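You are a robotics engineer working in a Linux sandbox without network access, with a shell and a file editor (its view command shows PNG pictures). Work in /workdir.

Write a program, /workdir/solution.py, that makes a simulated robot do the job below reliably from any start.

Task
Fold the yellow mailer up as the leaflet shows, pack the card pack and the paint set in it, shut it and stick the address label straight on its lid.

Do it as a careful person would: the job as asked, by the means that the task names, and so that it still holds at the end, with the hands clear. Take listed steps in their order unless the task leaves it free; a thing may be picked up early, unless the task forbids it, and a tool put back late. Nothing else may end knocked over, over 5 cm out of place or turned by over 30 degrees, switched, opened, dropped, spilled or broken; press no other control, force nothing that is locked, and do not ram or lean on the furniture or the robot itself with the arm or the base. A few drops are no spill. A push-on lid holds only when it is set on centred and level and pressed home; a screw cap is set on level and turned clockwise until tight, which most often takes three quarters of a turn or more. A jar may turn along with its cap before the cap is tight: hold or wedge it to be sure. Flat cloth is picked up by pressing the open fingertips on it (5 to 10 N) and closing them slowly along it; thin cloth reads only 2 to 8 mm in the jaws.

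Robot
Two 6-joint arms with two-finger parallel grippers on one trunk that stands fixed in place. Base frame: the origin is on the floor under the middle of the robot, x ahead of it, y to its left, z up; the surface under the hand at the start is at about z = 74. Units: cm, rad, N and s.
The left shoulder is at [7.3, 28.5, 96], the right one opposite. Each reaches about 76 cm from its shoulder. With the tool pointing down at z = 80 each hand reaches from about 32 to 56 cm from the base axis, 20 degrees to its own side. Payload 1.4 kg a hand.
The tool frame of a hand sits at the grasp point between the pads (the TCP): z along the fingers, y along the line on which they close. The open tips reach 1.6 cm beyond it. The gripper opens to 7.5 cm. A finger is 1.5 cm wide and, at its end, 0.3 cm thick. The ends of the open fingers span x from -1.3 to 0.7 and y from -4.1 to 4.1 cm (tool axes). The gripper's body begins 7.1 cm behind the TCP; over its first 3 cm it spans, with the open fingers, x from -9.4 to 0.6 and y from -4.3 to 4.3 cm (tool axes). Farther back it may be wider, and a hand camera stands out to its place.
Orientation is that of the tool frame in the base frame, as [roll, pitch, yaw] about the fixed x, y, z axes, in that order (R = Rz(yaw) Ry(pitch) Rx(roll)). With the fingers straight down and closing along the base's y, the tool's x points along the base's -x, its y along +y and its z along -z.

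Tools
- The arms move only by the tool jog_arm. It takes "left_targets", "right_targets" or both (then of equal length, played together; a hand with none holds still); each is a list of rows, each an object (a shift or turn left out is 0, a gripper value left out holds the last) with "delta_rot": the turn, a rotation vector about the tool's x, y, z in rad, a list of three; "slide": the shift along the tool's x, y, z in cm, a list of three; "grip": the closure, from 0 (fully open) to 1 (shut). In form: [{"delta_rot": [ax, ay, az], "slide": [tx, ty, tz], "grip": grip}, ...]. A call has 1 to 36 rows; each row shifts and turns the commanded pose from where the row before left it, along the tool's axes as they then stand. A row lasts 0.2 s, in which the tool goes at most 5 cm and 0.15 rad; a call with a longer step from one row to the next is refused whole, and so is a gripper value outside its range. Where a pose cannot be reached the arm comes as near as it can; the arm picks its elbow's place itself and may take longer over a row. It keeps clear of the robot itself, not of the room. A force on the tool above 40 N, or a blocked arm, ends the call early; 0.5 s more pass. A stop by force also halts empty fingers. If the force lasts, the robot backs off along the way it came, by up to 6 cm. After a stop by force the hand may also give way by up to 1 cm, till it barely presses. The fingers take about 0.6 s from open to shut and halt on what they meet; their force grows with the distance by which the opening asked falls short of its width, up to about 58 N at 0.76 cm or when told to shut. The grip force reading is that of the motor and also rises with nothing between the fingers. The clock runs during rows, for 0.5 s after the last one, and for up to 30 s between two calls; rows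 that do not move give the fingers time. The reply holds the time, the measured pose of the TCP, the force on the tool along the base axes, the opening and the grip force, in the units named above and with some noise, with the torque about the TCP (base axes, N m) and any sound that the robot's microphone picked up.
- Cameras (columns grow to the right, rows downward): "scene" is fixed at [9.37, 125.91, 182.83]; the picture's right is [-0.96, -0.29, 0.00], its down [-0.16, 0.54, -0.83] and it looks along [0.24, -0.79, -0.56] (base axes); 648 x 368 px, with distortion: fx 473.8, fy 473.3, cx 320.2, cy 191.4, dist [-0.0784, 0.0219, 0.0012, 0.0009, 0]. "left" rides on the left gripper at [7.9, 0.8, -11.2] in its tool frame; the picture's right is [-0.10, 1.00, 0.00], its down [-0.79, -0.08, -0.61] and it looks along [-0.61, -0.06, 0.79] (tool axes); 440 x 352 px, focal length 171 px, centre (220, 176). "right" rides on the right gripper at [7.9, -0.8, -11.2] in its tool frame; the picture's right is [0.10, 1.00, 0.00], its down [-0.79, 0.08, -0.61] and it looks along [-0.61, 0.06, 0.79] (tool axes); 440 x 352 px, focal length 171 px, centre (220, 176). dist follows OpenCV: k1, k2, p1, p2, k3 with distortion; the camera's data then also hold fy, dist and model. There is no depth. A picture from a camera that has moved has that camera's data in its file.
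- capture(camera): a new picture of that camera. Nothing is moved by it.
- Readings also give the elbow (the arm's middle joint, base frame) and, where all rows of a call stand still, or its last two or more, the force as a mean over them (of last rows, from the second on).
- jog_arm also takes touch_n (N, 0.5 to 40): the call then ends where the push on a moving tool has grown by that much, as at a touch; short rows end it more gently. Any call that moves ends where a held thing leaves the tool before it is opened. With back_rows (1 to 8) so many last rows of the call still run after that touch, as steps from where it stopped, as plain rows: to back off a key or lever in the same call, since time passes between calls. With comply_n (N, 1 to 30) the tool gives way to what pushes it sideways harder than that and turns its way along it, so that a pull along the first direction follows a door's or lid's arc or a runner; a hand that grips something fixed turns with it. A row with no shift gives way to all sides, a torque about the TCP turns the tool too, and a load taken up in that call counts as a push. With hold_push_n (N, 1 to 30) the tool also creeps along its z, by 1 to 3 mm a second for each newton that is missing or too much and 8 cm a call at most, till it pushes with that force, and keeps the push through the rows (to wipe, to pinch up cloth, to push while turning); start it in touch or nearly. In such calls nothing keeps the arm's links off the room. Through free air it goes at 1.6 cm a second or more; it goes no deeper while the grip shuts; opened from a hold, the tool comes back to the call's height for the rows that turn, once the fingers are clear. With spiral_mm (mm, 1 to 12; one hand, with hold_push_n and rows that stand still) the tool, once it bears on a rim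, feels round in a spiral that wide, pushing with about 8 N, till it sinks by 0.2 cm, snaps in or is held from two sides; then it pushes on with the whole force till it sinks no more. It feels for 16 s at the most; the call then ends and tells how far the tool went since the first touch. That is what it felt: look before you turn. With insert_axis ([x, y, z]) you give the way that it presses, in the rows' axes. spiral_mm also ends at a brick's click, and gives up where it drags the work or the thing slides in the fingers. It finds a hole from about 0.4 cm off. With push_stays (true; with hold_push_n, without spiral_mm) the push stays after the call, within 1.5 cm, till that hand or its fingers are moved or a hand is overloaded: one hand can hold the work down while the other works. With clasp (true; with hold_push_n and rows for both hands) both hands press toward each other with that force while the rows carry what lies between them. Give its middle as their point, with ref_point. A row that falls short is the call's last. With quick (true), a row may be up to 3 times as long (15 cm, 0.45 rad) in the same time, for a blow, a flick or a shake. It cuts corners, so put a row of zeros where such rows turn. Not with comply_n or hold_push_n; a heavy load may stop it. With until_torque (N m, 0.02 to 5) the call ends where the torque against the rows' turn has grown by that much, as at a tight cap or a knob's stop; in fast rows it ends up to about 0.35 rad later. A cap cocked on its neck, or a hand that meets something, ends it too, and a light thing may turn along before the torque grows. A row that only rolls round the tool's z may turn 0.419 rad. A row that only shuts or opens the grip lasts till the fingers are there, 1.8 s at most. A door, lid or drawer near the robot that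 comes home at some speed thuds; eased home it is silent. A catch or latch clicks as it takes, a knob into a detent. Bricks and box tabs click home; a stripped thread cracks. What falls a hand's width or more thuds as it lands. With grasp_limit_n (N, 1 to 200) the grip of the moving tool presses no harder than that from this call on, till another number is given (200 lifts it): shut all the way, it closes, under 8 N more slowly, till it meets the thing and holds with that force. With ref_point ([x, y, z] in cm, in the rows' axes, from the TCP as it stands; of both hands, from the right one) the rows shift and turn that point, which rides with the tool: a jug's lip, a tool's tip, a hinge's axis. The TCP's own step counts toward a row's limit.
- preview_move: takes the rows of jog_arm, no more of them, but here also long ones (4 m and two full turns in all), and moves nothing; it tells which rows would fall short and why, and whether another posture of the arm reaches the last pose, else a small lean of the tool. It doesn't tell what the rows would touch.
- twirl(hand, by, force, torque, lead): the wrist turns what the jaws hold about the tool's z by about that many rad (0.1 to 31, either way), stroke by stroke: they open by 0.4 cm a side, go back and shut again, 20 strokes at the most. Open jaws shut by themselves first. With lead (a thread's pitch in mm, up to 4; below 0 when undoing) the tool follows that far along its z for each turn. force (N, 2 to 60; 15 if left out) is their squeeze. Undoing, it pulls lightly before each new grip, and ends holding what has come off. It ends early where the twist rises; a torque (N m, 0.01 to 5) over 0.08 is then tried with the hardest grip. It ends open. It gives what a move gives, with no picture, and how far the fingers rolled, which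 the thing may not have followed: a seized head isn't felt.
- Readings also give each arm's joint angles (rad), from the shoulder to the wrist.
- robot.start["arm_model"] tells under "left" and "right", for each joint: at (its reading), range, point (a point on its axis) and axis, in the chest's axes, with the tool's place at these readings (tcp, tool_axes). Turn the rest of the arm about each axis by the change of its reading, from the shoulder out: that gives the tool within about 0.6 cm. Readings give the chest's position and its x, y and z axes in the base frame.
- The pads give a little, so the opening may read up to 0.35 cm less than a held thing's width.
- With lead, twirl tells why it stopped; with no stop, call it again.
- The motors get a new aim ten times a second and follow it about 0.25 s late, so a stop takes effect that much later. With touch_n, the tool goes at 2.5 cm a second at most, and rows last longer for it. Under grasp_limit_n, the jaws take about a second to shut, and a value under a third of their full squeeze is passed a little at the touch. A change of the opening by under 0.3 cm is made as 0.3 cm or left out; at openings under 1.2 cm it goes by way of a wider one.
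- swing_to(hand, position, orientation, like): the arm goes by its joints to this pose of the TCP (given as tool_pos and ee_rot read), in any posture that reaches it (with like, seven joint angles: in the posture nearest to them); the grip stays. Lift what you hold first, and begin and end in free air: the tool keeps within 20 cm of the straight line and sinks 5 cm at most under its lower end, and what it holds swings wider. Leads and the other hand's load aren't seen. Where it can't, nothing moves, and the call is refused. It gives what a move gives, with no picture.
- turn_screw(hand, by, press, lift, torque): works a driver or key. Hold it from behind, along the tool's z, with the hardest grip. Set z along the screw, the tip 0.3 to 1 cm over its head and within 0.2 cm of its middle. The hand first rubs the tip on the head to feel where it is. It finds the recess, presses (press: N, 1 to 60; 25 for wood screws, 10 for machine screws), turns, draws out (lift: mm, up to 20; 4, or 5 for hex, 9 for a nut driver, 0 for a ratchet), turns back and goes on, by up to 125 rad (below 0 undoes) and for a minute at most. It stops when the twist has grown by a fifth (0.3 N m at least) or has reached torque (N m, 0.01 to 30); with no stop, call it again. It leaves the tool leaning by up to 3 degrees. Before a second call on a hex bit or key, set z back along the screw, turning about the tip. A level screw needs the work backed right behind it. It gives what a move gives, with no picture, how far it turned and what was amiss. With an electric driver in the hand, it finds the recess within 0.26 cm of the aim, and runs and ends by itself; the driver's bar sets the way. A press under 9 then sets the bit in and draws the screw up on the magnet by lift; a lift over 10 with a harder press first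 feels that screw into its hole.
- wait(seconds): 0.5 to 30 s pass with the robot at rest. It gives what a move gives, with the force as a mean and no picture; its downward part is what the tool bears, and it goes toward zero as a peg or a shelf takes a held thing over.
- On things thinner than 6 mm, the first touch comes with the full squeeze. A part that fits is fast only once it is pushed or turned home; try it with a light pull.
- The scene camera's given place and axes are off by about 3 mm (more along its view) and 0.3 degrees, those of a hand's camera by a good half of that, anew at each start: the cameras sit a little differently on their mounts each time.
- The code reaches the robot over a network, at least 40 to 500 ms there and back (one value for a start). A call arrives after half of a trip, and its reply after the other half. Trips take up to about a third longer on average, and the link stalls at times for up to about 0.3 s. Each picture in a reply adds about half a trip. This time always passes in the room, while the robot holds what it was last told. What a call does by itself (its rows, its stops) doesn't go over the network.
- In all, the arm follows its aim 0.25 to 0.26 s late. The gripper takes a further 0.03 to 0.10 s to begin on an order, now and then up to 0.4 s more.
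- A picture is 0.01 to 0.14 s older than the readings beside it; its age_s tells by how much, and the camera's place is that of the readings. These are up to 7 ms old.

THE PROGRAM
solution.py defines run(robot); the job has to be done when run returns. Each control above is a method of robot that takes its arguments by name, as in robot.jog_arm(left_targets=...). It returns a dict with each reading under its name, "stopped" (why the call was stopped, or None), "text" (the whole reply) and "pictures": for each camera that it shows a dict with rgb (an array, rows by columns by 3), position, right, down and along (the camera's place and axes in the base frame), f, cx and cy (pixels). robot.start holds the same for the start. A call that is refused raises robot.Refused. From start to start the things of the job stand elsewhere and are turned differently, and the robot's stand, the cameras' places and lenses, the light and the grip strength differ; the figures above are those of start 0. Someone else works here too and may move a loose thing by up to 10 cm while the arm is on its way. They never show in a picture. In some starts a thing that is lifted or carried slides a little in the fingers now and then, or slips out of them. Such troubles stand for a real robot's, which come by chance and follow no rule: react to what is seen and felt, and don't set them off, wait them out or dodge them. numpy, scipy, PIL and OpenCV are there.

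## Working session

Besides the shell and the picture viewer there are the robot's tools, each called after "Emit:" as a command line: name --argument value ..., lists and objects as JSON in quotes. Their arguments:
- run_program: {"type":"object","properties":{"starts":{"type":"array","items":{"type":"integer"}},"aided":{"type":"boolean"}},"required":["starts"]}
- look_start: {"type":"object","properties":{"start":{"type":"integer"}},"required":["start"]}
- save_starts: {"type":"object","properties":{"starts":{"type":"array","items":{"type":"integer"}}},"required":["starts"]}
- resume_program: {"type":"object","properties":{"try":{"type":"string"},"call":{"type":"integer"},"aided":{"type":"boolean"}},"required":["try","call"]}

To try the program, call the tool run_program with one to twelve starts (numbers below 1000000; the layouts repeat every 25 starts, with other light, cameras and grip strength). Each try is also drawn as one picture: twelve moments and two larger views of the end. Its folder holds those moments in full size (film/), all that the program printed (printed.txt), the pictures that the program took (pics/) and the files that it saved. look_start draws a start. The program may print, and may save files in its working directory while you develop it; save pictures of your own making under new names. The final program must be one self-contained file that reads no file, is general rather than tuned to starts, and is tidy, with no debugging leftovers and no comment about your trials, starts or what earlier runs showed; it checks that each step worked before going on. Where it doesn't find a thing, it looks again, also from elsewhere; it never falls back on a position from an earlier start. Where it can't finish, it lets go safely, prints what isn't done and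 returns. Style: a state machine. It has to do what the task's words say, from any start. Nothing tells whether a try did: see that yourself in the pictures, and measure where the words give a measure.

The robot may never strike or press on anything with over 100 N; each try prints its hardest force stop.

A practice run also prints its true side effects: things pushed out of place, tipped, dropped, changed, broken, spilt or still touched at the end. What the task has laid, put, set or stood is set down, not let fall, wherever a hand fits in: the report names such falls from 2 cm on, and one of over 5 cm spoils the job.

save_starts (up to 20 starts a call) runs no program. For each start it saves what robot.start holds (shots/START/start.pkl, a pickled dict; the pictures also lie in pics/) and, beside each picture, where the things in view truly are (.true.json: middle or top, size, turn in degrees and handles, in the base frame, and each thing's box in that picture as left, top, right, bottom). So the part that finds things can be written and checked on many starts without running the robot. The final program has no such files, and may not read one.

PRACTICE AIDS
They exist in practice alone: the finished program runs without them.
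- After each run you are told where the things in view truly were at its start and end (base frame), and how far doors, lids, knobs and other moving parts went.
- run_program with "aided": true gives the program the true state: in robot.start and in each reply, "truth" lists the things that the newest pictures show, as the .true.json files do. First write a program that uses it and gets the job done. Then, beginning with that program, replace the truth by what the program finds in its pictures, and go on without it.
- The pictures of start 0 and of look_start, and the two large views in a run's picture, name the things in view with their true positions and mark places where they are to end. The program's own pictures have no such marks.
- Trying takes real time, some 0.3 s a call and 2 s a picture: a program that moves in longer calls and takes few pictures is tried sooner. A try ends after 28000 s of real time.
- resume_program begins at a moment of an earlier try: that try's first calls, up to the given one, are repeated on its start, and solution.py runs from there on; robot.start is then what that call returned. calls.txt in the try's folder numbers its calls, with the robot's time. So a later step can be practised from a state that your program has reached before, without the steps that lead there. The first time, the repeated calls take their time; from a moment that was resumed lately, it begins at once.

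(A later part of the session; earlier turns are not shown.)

```bash
cd /workdir; cat src/d_fold.py | head -420
```

```text
# ---------------------------------------------------------------- working flaps

# A way to do something: the hand, its (pose, opening, mailer) at key moments, its settings, its cost.
Way = namedtuple('Way', 'hand keys settings cost')
WIDTH = {name: ((outline - crease[:2]) @ away[:2]).max() for name, (_, crease, away, outline) in PANELS.items()}
INSET, ROOT, GAPE, FLIPPED = 1.0, 1.5, 4.6, 21
ALONG = {'front': (-4.5, 4.5, -7, 7), 'back ear': (0, 1, -1), 'inner': (0, 2, -2)}    # where to take hold of a flap
SIDE_PARTS = ('outer', 'rim', 'inner', 'front ear', 'back ear')
SPRUNG_BACK = (52, 40, 62)    # outer wall, rim and inner wall after a roll, unless the tabs hold them
HEEL = vec(0.6, 0, -7.2)
LENGTH = {name: np.ptp(outline @ away[1::-1]) for name, (_, _, away, outline) in PANELS.items()}
YIELD = 0.0135    # N m that bend one centimetre of a crease for good


def span(begin, end, step):
    return np.linspace(begin, end, int(abs(end - begin) / step) + 2)


def unfold(mailer, story):
    """The states that a list of changes (flap angles, or 'place') leads through."""
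    for change in story:
        mailer = mailer.but(change)
        yield mailer


def between(a, b, t):
    return Mailer(blend(a.place, b.place, t), {name: a.angles[name] * (1 - t) + b.angles[name] * t for name in NAMES})


def milestones(mailer, story):
    """The states of a story from its start on, with one more between every two."""
    states = [mailer, *unfold(mailer, story)]
    return states + [between(a, b, 0.5) for a, b in zip(states, states[1:])]


def outward(flap):
    """The direction off a flap's outer face, but level where that would lead down."""
    return unit(np.maximum(-flap[:3, 2], (-1, -1, 0)))


def grasp(name, stance, depth):
    """Tool pose in a flap's frame with so much of the flap between the fingers."""
    along, slant, facing = stance
    R = turn(X, -90) @ turn(Y, slant) @ aim(-Z, facing * X)
    return tip_at(R, (along, max(WIDTH[name] - depth, ROOT) + 0.6 * abs(sind(slant)), 0))


class Folder(Looker):
    """The ways of getting hold of a flap and bending it."""

    rests = None    # where the creases would spring back to while a flap is held
    setbacks = 0    # how often the present state has failed; it makes a choice less strict and less fixed

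    def choose(self, ways, touching, what, partner=None):
        """The way with the most room for its cost; room beyond 2 cm counts for little.

        The other arm is taken to be parked, unless it is busy or its way is given as `partner`."""
        def score(room, cost):
            return np.minimum(np.minimum(room, 1.6 + 0.2 * room), 2.8) - cost - 2 * (room < 0)

        best, best_score, least = None, -np.inf, -0.25 * self.setbacks
        for hand in dict.fromkeys(way.hand for way in ways):
            mine = [way for way in ways if way.hand is hand]
            other = self.other(hand)
            balls = other.balls(None if other.busy else other.parking) if partner is None else partner
            poses = np.array([[key[0] for key in way.keys] for way in mine])
            costs = np.array([way.cost for way in mine]) + self.random.uniform(0, 0.3 * self.setbacks, len(mine))
            rooms = hand.room(poses).min(1)
            order = np.argsort(-score(rooms, costs), kind='stable')
            for i in range(0, len(order), 12):
                some = [k for k in order[i:i + 12] if rooms[k] > least and score(rooms[k], costs[k]) > best_score]
                if not some:
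                    continue
                keys = [key for k in some for key in mine[k].keys]
                gaps = self.clearance(hand, poses[some].reshape(-1, 4, 4), np.array([key[1] for key in keys]),
                                      np.array([key[2].frames for key in keys]), touching, balls)
                for k, room in zip(some, np.minimum(rooms[some], gaps.reshape(len(some), -1).min(1))):
                    if room > least and score(room, costs[k]) > best_score:
                        best, best_score = mine[k], score(room, costs[k])
        if best is None:
            raise NoRoom('no room to ' + what)
        return best._replace(cost=2.8 - best_score)

    def arrive(self, way):
        """Bring a hand to the first pose of a way and look at the mailer from there."""
        other = self.other(way.hand)
        self.expect(not self.astray, 'something has been moved')
        if not other.busy:
            self.park(other)
        self.travel(way.hand, *way.keys[0][:2])
        before = self.mailer.place
        self.look()
        shift, angle = distance(before, self.mailer.place)
        self.expect(shift < 2 and angle < 0.12, 'the mailer has moved')
        self.expect(not self.astray, 'something has been moved')
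        self.bent.update(name for name in NAMES if np.ptp([key[2].angles[name] for key in way.keys]) > 3)

    # -- raising a flap from the table

    def astride(self, name, stance, inset, lean, opening):
        """Jaws astride a crease, one fingertip on the card `inset` inside it, leaning inward about that tip."""
        along, slant, facing = stance
        frame = self.mailer.flap(name, 0)
        R = frame[:3, :3] @ turn(X, lean) @ turn(Y, slant) @ aim(-Z, facing * X)
        return tip_at(R, apply(frame, (along, -inset, CARD / 2 + 0.4 * abs(sind(slant)))), facing * opening / 2)

    def pinning(self, name, stance, inset, lean, opening, force=18):
        return pressing(self.astride(name, stance, inset, lean, opening), opening, -force * Z, stance[2] * opening / 2)

    def plan_flip(self, name):
        ways = []
        for lean in (48, 42, 36, 30):
            raised = self.mailer.but({name: lean})
            for stance in product(ALONG[kind(name)], (0, 12, -12, 25, -25), (1, -1)):
                at = partial(self.astride, name, stance, INSET, opening=OPEN)
                keys = [(shifted(at(0), 5 * Z), OPEN, self.mailer), (at(0), OPEN, self.mailer), (at(lean), OPEN, raised)]
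                cost = abs(stance[1]) * LENGTH[name] / 320 + (48 - lean) / 12
                ways += [Way(hand, keys, (stance, lean), cost) for hand in self.hands.values()]
        return self.choose(ways, ['table', name], 'flip a flap')

    def flip(self, name, way, dip):
        """Pin the card with one finger, catch the flap's edge with the other and tip the hand over.

        The hand begins `dip` degrees the other way, so that the outer finger bears on the table."""
        hand, (stance, lean) = way.hand, way.settings
        rest = self.mailer.angles[name]
        inset = INSET if rest > 8 else min(INSET, (OPEN - WIDTH[name]) / 2 + 0.1)
        at = partial(self.pinning, name, stance, inset)
        reach = WIDTH[name] * cosd(rest) + inset
        asked = reach - 2.4
        self.move(hand, Target(shifted(at(-3, OPEN).pose, 0.7 * Z), OPEN))
        self.settle(hand)
        self.move(hand, at(-3, OPEN, force=0), at(-dip, OPEN), speed=0.7)
        self.play({hand: [at(-dip, reach)._replace(opening=asked)]}, grasp_limit_n=13)
        self.clench(hand)
        caught = hand.opening
        self.play({hand: [at(a, max(caught - a / 35, asked))._replace(opening=asked) for a in span(-1, lean, 3.5)]})
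        hand.target = hand.target._replace(opening=hand.opening)
        self.move(hand, at(lean - 12, OPEN, force=4), Target(shifted(at(5, OPEN).pose, 5 * Z)), spin=0.14)
        self.mailer = self.mailer.but({name: max(rest + 8, FLIPPED)})

    def clench(self, hand):
        """Wait until closing jaws stand still."""
        for _ in range(4):
            before = hand.opening
            self.wait(0.5)
            if abs(hand.opening - before) < 0.06:
                return

    # -- pinching a flap that stands off the table

    def around(self, name, stance, depth, angle):
        """Half-open jaws, set for a flap at `angle`, round its edge as it stands.

        Gives the pose clear of the edge, the pose with the outer finger on it, and how deep it is in the jaws."""
        flap = self.mailer.flap(name, angle)
        edge = apply(self.mailer.flap(name), (0, WIDTH[name], -CARD / 2))
        depth = min(depth, (edge[2] - TABLE - 0.35 - 0.6 * abs(sind(stance[1]))) / max(flap[2, 1], 0.1))
        M = shifted(flap @ grasp(name, stance, depth), edge - apply(flap, (0, WIDTH[name], -GAPE / 2)))
        gap = GAPE / 2 - min((angle - self.mailer.angles[name]) / 30, 1.1)
        return shifted(M, gap * outward(flap)), M, depth

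    def plan_pinch(self, name, hands, alongs, stories, depth=2.4, slants=(0, 12, -12, 25, -25), bends=(0, 18, 35, 47, 57)):
        """A stance in which to pinch a flap, and then to lead it through one of the stories."""
        ways = []
        for bend in (0,) if name in self.locked else bends:
            angle = self.mailer.angles[name] + bend
            plots = [milestones(self.mailer.but({name: angle}), story) for story in stories]
            for stance in product(alongs, slants, (1, -1)):
                M, _, deep = self.around(name, stance, depth, angle)
                hold = grasp(name, stance, deep)
                for rank, states in enumerate(plots):
                    keys = [(back_off(M, deep + 3.5), GAPE, self.mailer), (M, GAPE, self.mailer)]
                    keys += [(state.flap(name) @ hold, CARD, state) for state in states]
                    cost = abs(stance[1]) / 60 + (bend / 50) ** 2 + 0.4 * rank
                    ways += [Way(hand, keys, (stance, depth, angle, stories[rank]), cost) for hand in hands]
        return self.choose(ways, ['table', name], 'pinch a flap')

    def pinch(self, name, way):
        hand, (stance, depth, angle, _) = way.hand, way.settings
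        self.arrive(way)
        clear, M, depth = self.around(name, stance, depth, angle)
        self.move(hand, back_off(clear, depth + 2), clear)
        self.settle(hand, 0.2)
        flap, bend = self.mailer.flap(name, angle), max(angle - self.mailer.angles[name], 0)
        near = depth * np.tan(np.radians(bend)) + 0.6
        closed = shifted(M, (near - GAPE) / 2 * flap[:3, 2])
        self.move(hand, M, Target(closed, near), speed=0.6)
        self.move(hand, Target(shifted(closed, bend / 80 * outward(flap)), 0), grasp_limit_n=12)
        self.rests = dict(self.mailer.angles)
        self.mailer = self.mailer.but({name: angle})
        self.grip(hand, name, grasp(name, stance, depth))

    # -- leading a pinched flap

    def grip(self, hand, name, hold):
        M = self.mailer.flap(name) @ hold
        self.move(hand, Target(M, 0), speed=0.7, grasp_limit_n=45)
        self.clench(hand)
        self.expect(0.12 < hand.opening < 0.8, 'the flap is not between the fingers')
        hand.busy = name, hold

    def bending(self, mailer, name, point, press):
        """Force and moment at a point of a flap that keep its creases bent.

        With `press`, the flap also has to hold the mailer down with that force."""
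        screws, moments = [], []
        while name != 'base':
            angle, frame = mailer.angles[name], mailer.flap(name)
            give = 7 + 0.42 * abs(angle)
            self.rests[name] = np.clip(self.rests[name], angle - give, angle + give)
            if name[0] != 'rim':
                screws.append(np.r_[np.cross(frame[:3, 0], point - frame[:3, 3]) / 100, frame[:3, 0]])
                moments.append(YIELD * LENGTH[name] * (angle - self.rests[name]) / give)
            name = PANELS[name][0]
        down = vec(0, 0, -press, 0, 0, 0)
        scale = vec(0.3, 0.3, 0, 0.04, 0.04, 0.04) if press else np.repeat((1, 0.04), 3)
        return down + scale * np.linalg.lstsq(np.array(screws) * scale, moments - np.array(screws) @ down, rcond=0.05)[0]

    def lead(self, hand, story, press=0):
        """Take the pinched flap through a story."""
        name, hold = hand.busy
        targets = []
        for state in unfold(self.mailer, story):
            shift, angle = distance(self.mailer.flap(name) @ hold, state.flap(name) @ hold)
            for t in span(0, 1, 1 / (max(angle / 0.07, shift / 1.2) + 0.1))[1:]:
                now = between(self.mailer, state, t)
                M = now.flap(name) @ hold
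                targets.append(Target(M, 0, self.bending(now, name, M[:3, 3], press)))
            self.mailer = state
        self.move(hand, *targets)

    def relax(self, hand, names, press=0):
        """Ease the creases back to where they will rest, as far as the arm has room."""
        (held, hold), rested = hand.busy, self.mailer.but({name: self.rests[name] for name in names})
        for share in (1, 0.75, 0.5, 0.25, 0):
            state = between(self.mailer, rested, share)
            if self.leeway(hand, (state.flap(held) @ hold)[None], CARD, state) > 0.3:
                break
        self.lead(hand, [state.angles], press)
        self.mailer = rested

    def let_go(self, hand):
        M, hand.busy = hand.target.pose, None
        self.move(hand, Target(M, 0), Target(M, 3), Target(M, 3))
        self.withdraw(hand, M)

    # -- dragging the mailer

    def crowding(self, places, margin):
        """How badly the mailer would lack a margin from what stands round it, at each of some places."""
        allowance = {'table': 99, 'trunk': 6, 'leaflet': margin - 0.7, 'feeder': -0.2 * margin}
        room = np.min([outside(obstacle, GRID + (TABLE + 0.5) * Z) + allowance.get(name, 0)
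                       for name, obstacle in self.obstacles.items()], 0)
        frames, marks = inv(self.mailer.place) @ self.mailer.frames, np.flatnonzero(ON_CREASE < 0)[::4]
        outline = np.r_[apply(frames[OWNER[marks]], MARK[marks, None])[:, 0], np.unique(apply(frames, CORNERS).reshape(-1, 3), axis=0)]
        cells = np.moveaxis(apply(places, outline)[..., :2] - GRID[0, 0, :2], -1, 0)
        lack = np.maximum(margin - map_coordinates(room, cells, order=1, mode='nearest', prefilter=False), 0) ** 2
        sides = [lack[..., outline[:, 0] * side > 0].max(-1) for side in (1, -1)]
        return sum(sides) + 3 * np.maximum(self.table_edge + 5.5 - places[..., 0, 3], 0) ** 2

    def work_places(self):
        """Places for the mailer that differ from one another, the most promising first."""
        options = np.array(list(product(np.arange(34, 47), np.arange(-14, 15), np.arange(-120, -59, 5))), float)
        places = flat_pose(*options.T)
        costs = np.sum(((options - (39.5, 0, -90)) / (1.5, 5, 9)) ** 2, 1) + 0.4 * self.crowding(places, 3.5) + 9 * self.crowding(places, 0.5)
        for _ in range(16):
            best = costs.argmin()
            yield places[best]
            costs[np.all(np.abs(options - options[best]) < (1.5, 2.5, 7), 1)] = np.inf

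    def slide_path(self, goal):
        """Places through which the mailer can slide to a goal."""
        origin, steps = vec(*goal[:2, 3], yaw_of(goal)) - (14, 24, 180), vec(2, 2, 10)
        cells = np.moveaxis(np.indices((17, 25, 37)), 0, -1)
        places = flat_pose(*np.moveaxis(origin + steps * cells, -1, 0))
        tolls = np.array([self.crowding(layer, 1.5) for layer in places])
        moves = np.linalg.norm(np.moveaxis(np.indices((3, 3, 3)) - 1, 0, -1), axis=-1)
        to_go = np.where(np.all(cells == (7, 12, 18), -1), 0, 1e6)
        for _ in range(45):
            to_go = np.minimum(to_go, grey_erosion(to_go, structure=-moves, mode='nearest') + tolls)
        here = vec(*self.mailer.place[:2, 3], origin[2] + (yaw_of(self.mailer.place) - origin[2]) % 360)
        cell, path = np.clip(np.round((here - origin) / steps), 0, cells[-1, -1, -1]).astype(int), []
        while to_go[tuple(cell)] > 0:
            costs = np.pad(to_go, 1, constant_values=1e7)[tuple(slice(i, i + 3) for i in cell)] + moves + 1e7 * (moves == 0)
            cell = cell + np.unravel_index(costs.argmin(), moves.shape) - 1
            path.append(places[tuple(cell)])
        return path[::-2][::-1] or [goal]

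    def plan_drag(self, name, path):
        """A pinch on a flap that takes the mailer along as much of a path as it can."""
        counts = sorted({int(np.ceil(len(path) * share)) for share in (1, 0.7, 0.45, 0.2)}, reverse=True)
        stories = [[{'place': M} for M in path[:n] + path[n - 1:n] * (len(path) - n)] for n in counts]
        way = self.plan_pinch(name, self.hands.values(), ALONG[kind(name)][:2], stories)
        return way._replace(cost=way.cost + 2 * np.mean([step['place'] is not M for step, M in zip(way.settings[-1], path)]))

    def imagine(self, mailer, plan, *arguments):
        """The way that a planning method would give with the mailer in another state, or None."""
        real, self.mailer = self.mailer, mailer
        try:
            return plan(*arguments)
        except NoRoom:
            return None
        finally:
            self.mailer = real

    # -- holding the mailer down

    def plan_hold(self, hand, beside=None):
        """Jaws on a finished side wall, or else shut fingers on the base, out of the way that the other hand will go."""
        side, partner, states = -hand.side, None, [self.mailer]
        if beside:
            poses, openings, mailers = zip(*beside.keys)
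            partner, states = arm_balls(side, np.array(poses), np.array(openings)), states + list(mailers[::-2])
        if ('outer', side) in self.locked:
            touching, opening, force = list(product(SIDE_PARTS, [side])), 3, 5
            holds = [(self.over_wall(side, 0.9, y, 3.7, slant), abs(slant - 48) / 40) for y in (1, -1) for slant in (48, 34, 20)]
        else:
            touching, opening, force = ['table'], 0, 16
            holds = [(tip_at(aim(vec(ahead, inward * side, -1), turn(Z, roll) @ -X), apply(self.mailer.place, (x * side, y, 0.4))),
                      np.hypot(ahead, inward - 0.6) + 0.1 * x)
                     for x, y, ahead, inward, roll in product((3, 5.5), (-1, 2.2), (0, 0.3, 0.6), (0.3, 0.6, 0.9), range(-90, 91, 30))]
        ways = [Way(hand, [(shifted(M, 6 * Z), opening, self.mailer)] + [(M, opening, state) for state in states],
                    (inv(self.mailer.place) @ M, force), cost) for M, cost in holds]
        return self.choose(ways, touching, 'hold the mailer down', partner=partner)

    def steadied(self, hand, plan, *arguments):
        """A way for a hand from a planning method, with the other hand holding the mailer clear of it."""
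        holder = self.other(hand)
        if holder.busy:
            with suppress(NoRoom):
                way = plan(*arguments)
                if way.cost < 2.4:
                    return way
            self.lift_off(holder)
        beside = plan(*arguments)
        try:
            way = self.plan_hold(holder, beside)
        except NoRoom:
            way = self.plan_hold(holder)
        self.arrive(way)
        M = self.mailer.place @ way.settings[0]
        self.move(holder, shifted(M, 5 * Z), shifted(M, 0.7 * Z), M, speed=1.5)
        self.hold(holder, M, way.settings[1])
        return plan(*arguments)

    def hold(self, hand, M, force):
        self.move(hand, pressing(M, 0, -force * Z), loose=True, grasp_limit_n=12)
        hand.busy = True

    def lift_off(self, hand):
        if hand.busy:
            M, hand.busy = hand.target.pose, None
            gape = 3 if hand.opening > 0.5 else 0
            self.move(hand, Target(M, 0), Target(M, gape), Target(M, gape), shifted(M, 7 * Z))

    # -- sweeping a flap round with shut fingers

    def behind(self, mailer, name, stance, spot):
        """Shut fingers that just touch the outer face of a flap, their tips near a spot of it."""
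        flap, index, (pointing, lean, roll) = mailer.flap(name), NAMES.index(name), stance
        away = outward(flap)
        R = aim(pointing - lean * away, turn(Z, roll) @ -X)
        upright = abs(flap[2, 0]) < 0.5
        radius = spot[1] - 0.06 * max(90 - mailer.angles[name], 0) * upright
        M, shifts = tip_at(R, apply(flap, (spot[0], radius, 0))), np.arange(0, 8, 0.05)
        balls = apply(M, HAND_BALLS[:FINGERS, :3]) + shifts[:, None, None] * away
        gaps = panel_gaps(mailer.frames[index], balls, index)[:, 0] - RADII[:FINGERS]
        return shifted(M, shifts[gaps.min(1) < 0].max(initial=0) * away)

    def swept(self, name, angle):
        """The mailer with a flap pushed to an angle; a wall gives a little when its ear is pushed."""
        parent = PANELS[name][0]
        give = np.clip((angle - 90) / 60, 0, 1) * {'base': 0, 'lid': 12 + self.mailer.angles['lid']}.get(parent, 8)
        return self.mailer.but({name: angle, parent: self.mailer.angles[parent] - give})

    def plan_sweep(self, name, hand, angle, spot):
        """An ear jams on the table if its wall is pushed over, so the fingers lean to touch it low down."""
        lean = 0.42 * (kind(name) == 'front ear' and 'front' not in self.locked)
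        states = [self.swept(name, a) for a in np.linspace(self.mailer.angles[name] - 14, angle, 5)]
        ways = []
        for ahead, inward, roll in product((0, 0.2, 0.4, 0.6), (0, 0.2, 0.4, 0.6), range(-90, 91, 30)):
            stance = vec(ahead, -inward * hand.side, -1), lean, roll
            keys = [(self.behind(state, name, stance, spot), 0, state) for state in states]
            halfway = [self.swept(name, a) for a in (40, 70, 95) if lean]
            stand_off = max((-apply(inv(state.flap(name)) @ self.behind(state, name, stance, spot), TIP * Z)[2]
                             for state in halfway), default=0)
            ways.append(Way(hand, [(shifted(keys[0][0], 5 * Z), 0, self.mailer)] + keys, (stance, spot, angle),
                            np.hypot(ahead, inward - 0.2) + (6 * max(stand_off - 0.4, 0) if lean else 0.6 * abs(sind(roll)))))
        return self.choose(ways, [name, 'table'], 'sweep a flap round')

    def sweep(self, name, way):
        hand, (stance, spot, angle) = way.hand, way.settings
        self.arrive(way)
        begin = self.mailer.angles[name]
        rest = max(0.58 * angle, begin)

        def at(a, rest):
            state = self.swept(name, a)
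            force = YIELD * LENGTH[name] * np.clip((a - rest) / (7 + 0.42 * a), 0, 1) / spot[1] * 100
            return pressing(self.behind(state, name, stance, spot), 0, force * state.flap(name)[:3, 2])

        start = at(begin - 14, begin)
        self.move(hand, shifted(start.pose, 4 * Z), start, *(at(a, begin) for a in span(begin, angle, 12)))
        self.wait(1)
        self.move(hand, *(at(a, rest) for a in span(angle, rest - 12, 18)[1:]), shifted(at(rest - 12, rest).pose, 6 * Z))

    # -- rolling a side wall over

    def cup(self, side, outer, bent, lean, slack, slant, y):
        """Jaws round a side wall: one fingertip on the inner wall, the other `slack` cm outside the outer wall."""
        rim = np.clip((bent - 135) * 1.3, 0, 90)
        mailer = self.mailer.but({('outer', side): outer, ('rim', side): rim, ('inner', side): bent - rim})
        R = mailer.flap(('outer', side), 0)[:3, :3] @ turn(X, -lean) @ turn(Y, slant * side) @ aim(-Z, side * X)
        touch = apply(mailer.flap(('inner', side)), (-y * side, 3.5, -CARD / 2))
        corner, across = mailer.flap(('rim', side))[:3, 3], side * R[:, 1]
        normal = -mailer.flap(('outer', side))[:3, 2]
        opening = max(across @ (touch - corner), normal @ (corner - touch) / -(normal @ across)) + CARD / 2 + slack
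```

```bash
cd /workdir; sed -n 420,500p src/d_fold.py; cat src/e_pack.py
```

```text
        opening = max(across @ (touch - corner), normal @ (corner - touch) / -(normal @ across)) + CARD / 2 + slack
        opening = np.clip(opening, 0.6, OPEN)
        return tip_at(R, touch, side * opening / 2), opening, mailer

    def cup_path(self, side, stance, step):
        (slant, lean), outer = stance, self.mailer.angles['outer', side]
        bent = self.mailer.angles['rim', side] + self.mailer.angles['inner', side]
        stages = np.array([(outer, bent - 22, lean, 1.5, slant, 0.5), (outer + 10, 88, lean, 0.6, slant, 0.5),
                           (74, 96, lean, 0, slant, 0.5), (89, 100, min(lean, 42), 0, slant, 0.5),
                           (89, 130, 24, 0, max(slant, 40), 1), (89, 150, 8, 0, max(slant, 44), 1.5)])
        keys = [self.cup(side, *(a * (1 - t) + b * t)) for a, b in zip(stages, stages[1:]) for t in np.arange(0, 1, step)]
        return [(back_off(keys[0][0], 5), keys[0][1], self.mailer)] + keys + [self.cup(side, *stages[-1])]

    def over_wall(self, side, opening, y=3.4, z=1.8, slant=48):
        """Jaws deep over a rolled wall, the outer finger on it; at the usual depth the hand's heel is on the rim."""
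        R = self.mailer.flap(('outer', side), 0)[:3, :3] @ turn(Y, slant * side) @ aim(-Z, side * X)
        return tip_at(R, apply(self.mailer.place, (side * (9.45 - opening / 2), y, z)))

    def plan_roll(self, hand, side):
        ways = []
        for stance in product((20, 28, 35, 42), (50, 42, 35)):
            keys = self.cup_path(side, stance, 1)
            keys.append((self.over_wall(side, 2.5, z=3.5), 2.5, keys[-1][2]))
            ways.append(Way(hand, keys, stance, abs(stance[0] - 35) / 50 + (50 - stance[1]) / 15))
        return self.choose(ways, ['table', *product(SIDE_PARTS, [side])], 'roll a side wall')

    def follow(self, hand, keys):
        """Take the fingertips along a path against the card's spring, pushing harder where they lag."""
        self.move(hand, *(Target(*key[:2]) for key in keys[:2]), grasp_limit_n=200)
        self.settle(hand, 0.2)
        force = np.zeros(3)
        for i in range(2, len(keys), 2):
            self.move(hand, *(pressing(M, opening, force) for M, opening, _ in keys[i:i + 2]), loose=True)
            force = np.clip(force + 2 * (apply(hand.target.pose, TIP * Z) - hand.tip()), (-3, -3, -7), (3, 3, 2))

    def roll(self, side, way):
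        """Stand the outer wall up, fold the inner wall down over the ears and squeeze it till the rim gives."""
        hand = way.hand
        self.arrive(way)
        self.follow(hand, self.cup_path(side, way.settings, 0.25))
        hand.busy = True
        self.mailer = self.mailer.but(dict(zip(product(SIDE_PARTS, [side]), SPRUNG_BACK)))
        for _ in range(8):
            self.move(hand, *[pressing(self.over_wall(side, 1, 1.5, 3.6), 0, -5 * Z)] * 4, loose=True)
            if hand.opening < 1.05:
                return
        raise Trouble('the side wall does not close')

    def seat(self, hand, side):
        """Bend the rim with the heel of the hand, squeeze the tabs over their slots and press them in."""
        def heel(opening, force):
            return Target(M, opening, np.r_[-force * Z, np.cross(M[:3, :3] @ HEEL / 100, -force * Z)])

        def press(opening, most):
            self.jaws(hand, opening)
            for _ in range(8):
                if -hand.target.push[2] < most - 2 and self.clicks == clicks:
                    self.play({hand: [heel(opening, min(8 - hand.target.push[2], most))]})
            self.wait(0.5)

        clicks = self.clicks
        self.move(hand, Target(hand.pose, hand.opening), Target(hand.pose, 1.7), loose=True)
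        for most, y, aside in ((26, 3.4, 0.3), (29, 3.4, -0.4), (31, 4.3, 0.3), (31, 3.4, -0.8), (32, 4.3, -0.4), (32, 2.6, 0)):
            M = shifted(self.over_wall(side, 1, y), aside * side * self.mailer.place[:3, 0])
            self.move(hand, Target(shifted(M, 1.4 * Z), 3.4), heel(3.4, 2), speed=0.6, loose=True)
            press(3.4, most)
            M = shifted(M, (0.3 - aside) * side * self.mailer.place[:3, 0])
            self.move(hand, heel(3.4, 1), loose=True)
            for opening in (1.02, 0, 1.6):
                if self.clicks == clicks:
                    press(opening, most)
                    self.expect(hand.opening > 0.5, 'the side wall is not between the fingers')
            self.move(hand, heel(1.6, 0), loose=True)
            if self.clicks > clicks:
                return
        raise Trouble('the tabs do not click')


# ---------------------------------------------------------------- packing and shutting

BERTHS = {'card pack': 3.0, 'paint set': -3.5}
SHOVE = 2.0    # how far the box slides away while its tuck flap is creased


class Packer(Folder):
    """Lays the goods in the box and shuts its lid."""

    def berth(self, name):
        return self.mailer.place @ pose(turn(Z, 90), (BERTHS[name], 0.9, CARD))

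    def plan_pack(self, name):
        """A grip across an item. The hand has to slant to fit in front of the upright lid.

        Near the robot it picks with less slant and the item pivots as it lands; far off it leans outward."""
        ways, width = [], SIZES[name][1]

        def across(slant, lean):
            R = turn(X, lean) @ aim(vec(sind(slant), 0, -cosd(slant)), -X)
            return tip_at(R, (-0.2, 0, 0.25 + 0.7 * sind(slant) + 2.2 * abs(sind(lean))))

        for slant, lean, end in product((34, 29, 39, 20, 10, 2, -6), (0, 6, -6, 12, -12), (0, 180)):
            grip, hold = pose(turn(Z, end)) @ across(slant, lean), across(max(slant, 29), lean)
            here, there = self.things[name] @ grip, self.berth(name) @ hold
            keys = [(shifted(back_off(here, 4), 2 * Z), OPEN), (here, OPEN), (shifted(there, 9 * Z), width), (there, width)]
            ways += [Way(hand, [key + (self.mailer,) for key in keys], (grip, hold), abs(slant - 34) / 20 + abs(lean) / 9)
                     for hand in self.hands.values()]
        return self.choose(ways, ['table', 'board', *GOODS], 'take the ' + name)

    def approach(self, name, way):
        """Bring a hand to a thing and find that thing again from there."""
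        self.arrive(way)
        M, certain = self.notice(name, self.things[name])
        self.expect(certain and distance(M, self.things[name])[0] < 2, 'the %s is not where it was' % name)
        self.note(name, M)

    def take_up(self, name, hand, grip, balls):
        """Note that a hand carries a thing; `balls` cover it in its own frame."""
        self.carried[hand] = name, grip, self.things.pop(name) @ grip
        self.obstacles.pop(name, None)
        hand.cargo = np.c_[apply(inv(grip), balls), np.full(len(balls), 2)]

    def hand_over(self, hand, M=None):
        """Note that a hand carries nothing any more, and what it had lies below it."""
        name, grip, _ = self.carried.pop(hand)
        hand.cargo, M = np.zeros((0, 4)), hand.pose @ inv(grip) if M is None else M
        self.things[name] = flat_pose(*M[:2, 3], yaw_of(M), self.levels(name, M[:3, 3])[0])

    def pick(self, name, way):
        hand, (grip, _), width = way.hand, way.settings, SIZES[name][1]
        self.approach(name, way)
        M = self.things[name] @ grip
        self.move(hand, shifted(M, 2.5 * Z))
        self.settle(hand)
        self.move(hand, M, speed=0.8)
        self.jaws(hand, 0, grasp_limit_n=30)
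        self.clench(hand)
        self.expect(abs(hand.opening - width) < 0.6, 'the %s is not between the fingers' % name)
        self.take_up(name, hand, grip, list(product((-3, 0, 3), (-width / 4, width / 4), [0.9])))
        self.move(hand, shifted(M, 3.5 * Z))

    def set_down(self, hand, M, hold):
        self.move(hand, shifted(M, 2.5 * Z), speed=1.2)
        self.settle(hand, 0.2)
        self.move(hand, shifted(M, -0.2 * Z), pressing(M, 0, -4 * Z), speed=0.7)
        width = hand.opening
        self.hand_over(hand, M @ inv(hold))
        self.jaws(hand, width + 0.9)
        self.move(hand, Target(M, width + 0.9), back_off(M, 2.5), shifted(back_off(M, 7), 4 * Z))

    def stow(self, name, hand, hold):
        """Set the item in the jaws down in its berth; `hold` is the tool's pose in the item's frame."""
        ahead = self.mailer.place[:3, 1]
        self.travel(hand, shifted(self.berth(name) @ hold, 9 * Z - 4 * ahead))
        self.look()
        M = self.berth(name) @ hold
        above = shifted(M, 8 * Z - 0.8 * ahead)
        (self.move if distance(above, hand.pose)[0] < 5 else self.travel)(hand, above)
        self.set_down(hand, M, hold)

    def plan_tuck(self):
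        """Nothing holds the box, so the jaws must close nearly in line with the flap."""
        stories = [[{'lid': -6, 'tuck': angle}] for angle in (94, 86, 78)]
        return self.plan_pinch('tuck', self.hands.values(), (0, 2.5, -2.5), stories, slants=(0, 15, -15), bends=(10, 18))

    def crease_tuck(self, way):
        """Lead the tuck flap forward, then open the jaws and take it on with the upper fingertip."""
        hand = way.hand
        self.pinch('tuck', way)
        self.lead(hand, way.settings[-1], press=5)
        M, flap, begin = hand.target.pose, self.mailer.flap('tuck'), self.mailer.angles['tuck']
        spot, upper = apply(inv(flap) @ M, TIP * Z) - CARD / 2 * Z, -np.sign(M[:3, 1] @ flap[:3, 2])
        hand.busy = None

        def at(angle, share, force):
            state = self.mailer.but({'tuck': angle})
            touch = apply(state.flap('tuck'), spot)
            R = turn(self.mailer.place[:3, 0], -25 * share) @ M[:3, :3]
            opening = 1 + 2.6 * share
            push = force * unit(apply(state.flap('lid'), (spot[0], 0, 0)) - touch)
            return pressing(tip_at(R, touch, upper * opening / 2), opening, push, upper * opening / 2)

        self.move(hand, *(at(begin + (125 - begin) * t, t, 7) for t in np.linspace(0, 1, 9)), loose=True)
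        self.move(hand, at(95, 1, 4), at(65, 1, 0), at(50, 1, 0), back_off(at(50, 1, 0).pose, 5), loose=True)
        self.mailer = self.mailer.but({'lid': 2, 'tuck': 56, 'place': self.mailer.place @ pose(None, SHOVE * Y)})

    def corner(self, facing, lid, tuck, pitch, slack):
        """Jaws round the lid's edge: one fingertip on the tuck flap, the other `slack` cm off the lid."""
        mailer = self.mailer.but({'lid': lid, 'tuck': tuck})
        R = mailer.place[:3, :3] @ turn(X, pitch) @ aim(-Z, facing * X)
        touch, crease = apply(mailer.flap('tuck'), (0, 3.8, -CARD / 2)), mailer.flap('tuck')[:3, 3]
        across, normal = -facing * R[:, 1], -mailer.flap('lid')[:3, 2]
        opening = max(across @ (crease - touch), normal @ (crease - touch) / (normal @ across)) + CARD / 2 + slack
        return tip_at(R, touch, facing * opening / 2), opening, mailer

    def over_lid(self, facing, lid, force):
        """Open jaws, the hinder fingertip pressing on the lid."""
        R = self.mailer.place[:3, :3] @ aim(-Z, facing * X)
        touch = apply(self.mailer.flap('lid', lid), (0, 7.4, -CARD / 2))
        return pressing(tip_at(R, touch, -facing * 3), 6, -force * Z, -facing * 3)

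    def shut_path(self, stance, step):
        """How the lid is brought down until the tuck flap is behind the front wall, unless it is there."""
        (facing, pitch), lid, tuck = stance, self.mailer.angles['lid'], self.mailer.angles['tuck']
        if lid > 66:
            M = self.over_lid(facing, lid - 8, 0).pose
            return [(shifted(M, 4 * Z), 6, self.mailer), (M, 6, self.mailer)]
        stages = np.array([(lid, tuck - 15, pitch, 2.2), (lid + 2, max(tuck, 90), pitch, 1.8),
                           (max(lid + 2, 10), 122, pitch - 6, 1.2), (max(lid + 2, 26), 138, pitch - 10, 0.2),
                           (max(lid + 2, 50), 138, 32, 0), (72, 136, 50, 0)])
        keys = [self.corner(facing, *(a * (1 - t) + b * t)) for a, b in zip(stages, stages[1:]) for t in np.arange(0, 1, step)]
        return [(back_off(keys[0][0], 3), keys[0][1], self.mailer)] + keys + [self.corner(facing, *stages[-1])]

    def plan_shut(self):
        ways = [Way(hand, self.shut_path(stance, 1), stance, stance[1] / 20)
                for hand in self.hands.values() for stance in product((1, -1), (15, 22, 29, 36))]
        return self.choose(ways, ['lid', 'tuck', 'front'], 'shut the lid')

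    def shut(self, way):
        """Bring the lid down with the tuck flap held in, let the flap spring out in the box and press the lid home."""
        hand, press = way.hand, partial(self.over_lid, way.settings[0])
        self.arrive(way)
        self.follow(hand, self.shut_path(way.settings, 0.25))
        self.move(hand, press(76, 4), speed=0.5, spin=0.06, loose=True)
        self.move(hand, press(82, 5), press(90, 8), press(90, 15), speed=0.7)
        self.wait(1)
        self.move(hand, press(90, 0), shifted(press(90, 0).pose, 8 * Z))
        self.mailer = self.mailer.but({'lid': 90, 'tuck': 90})
```

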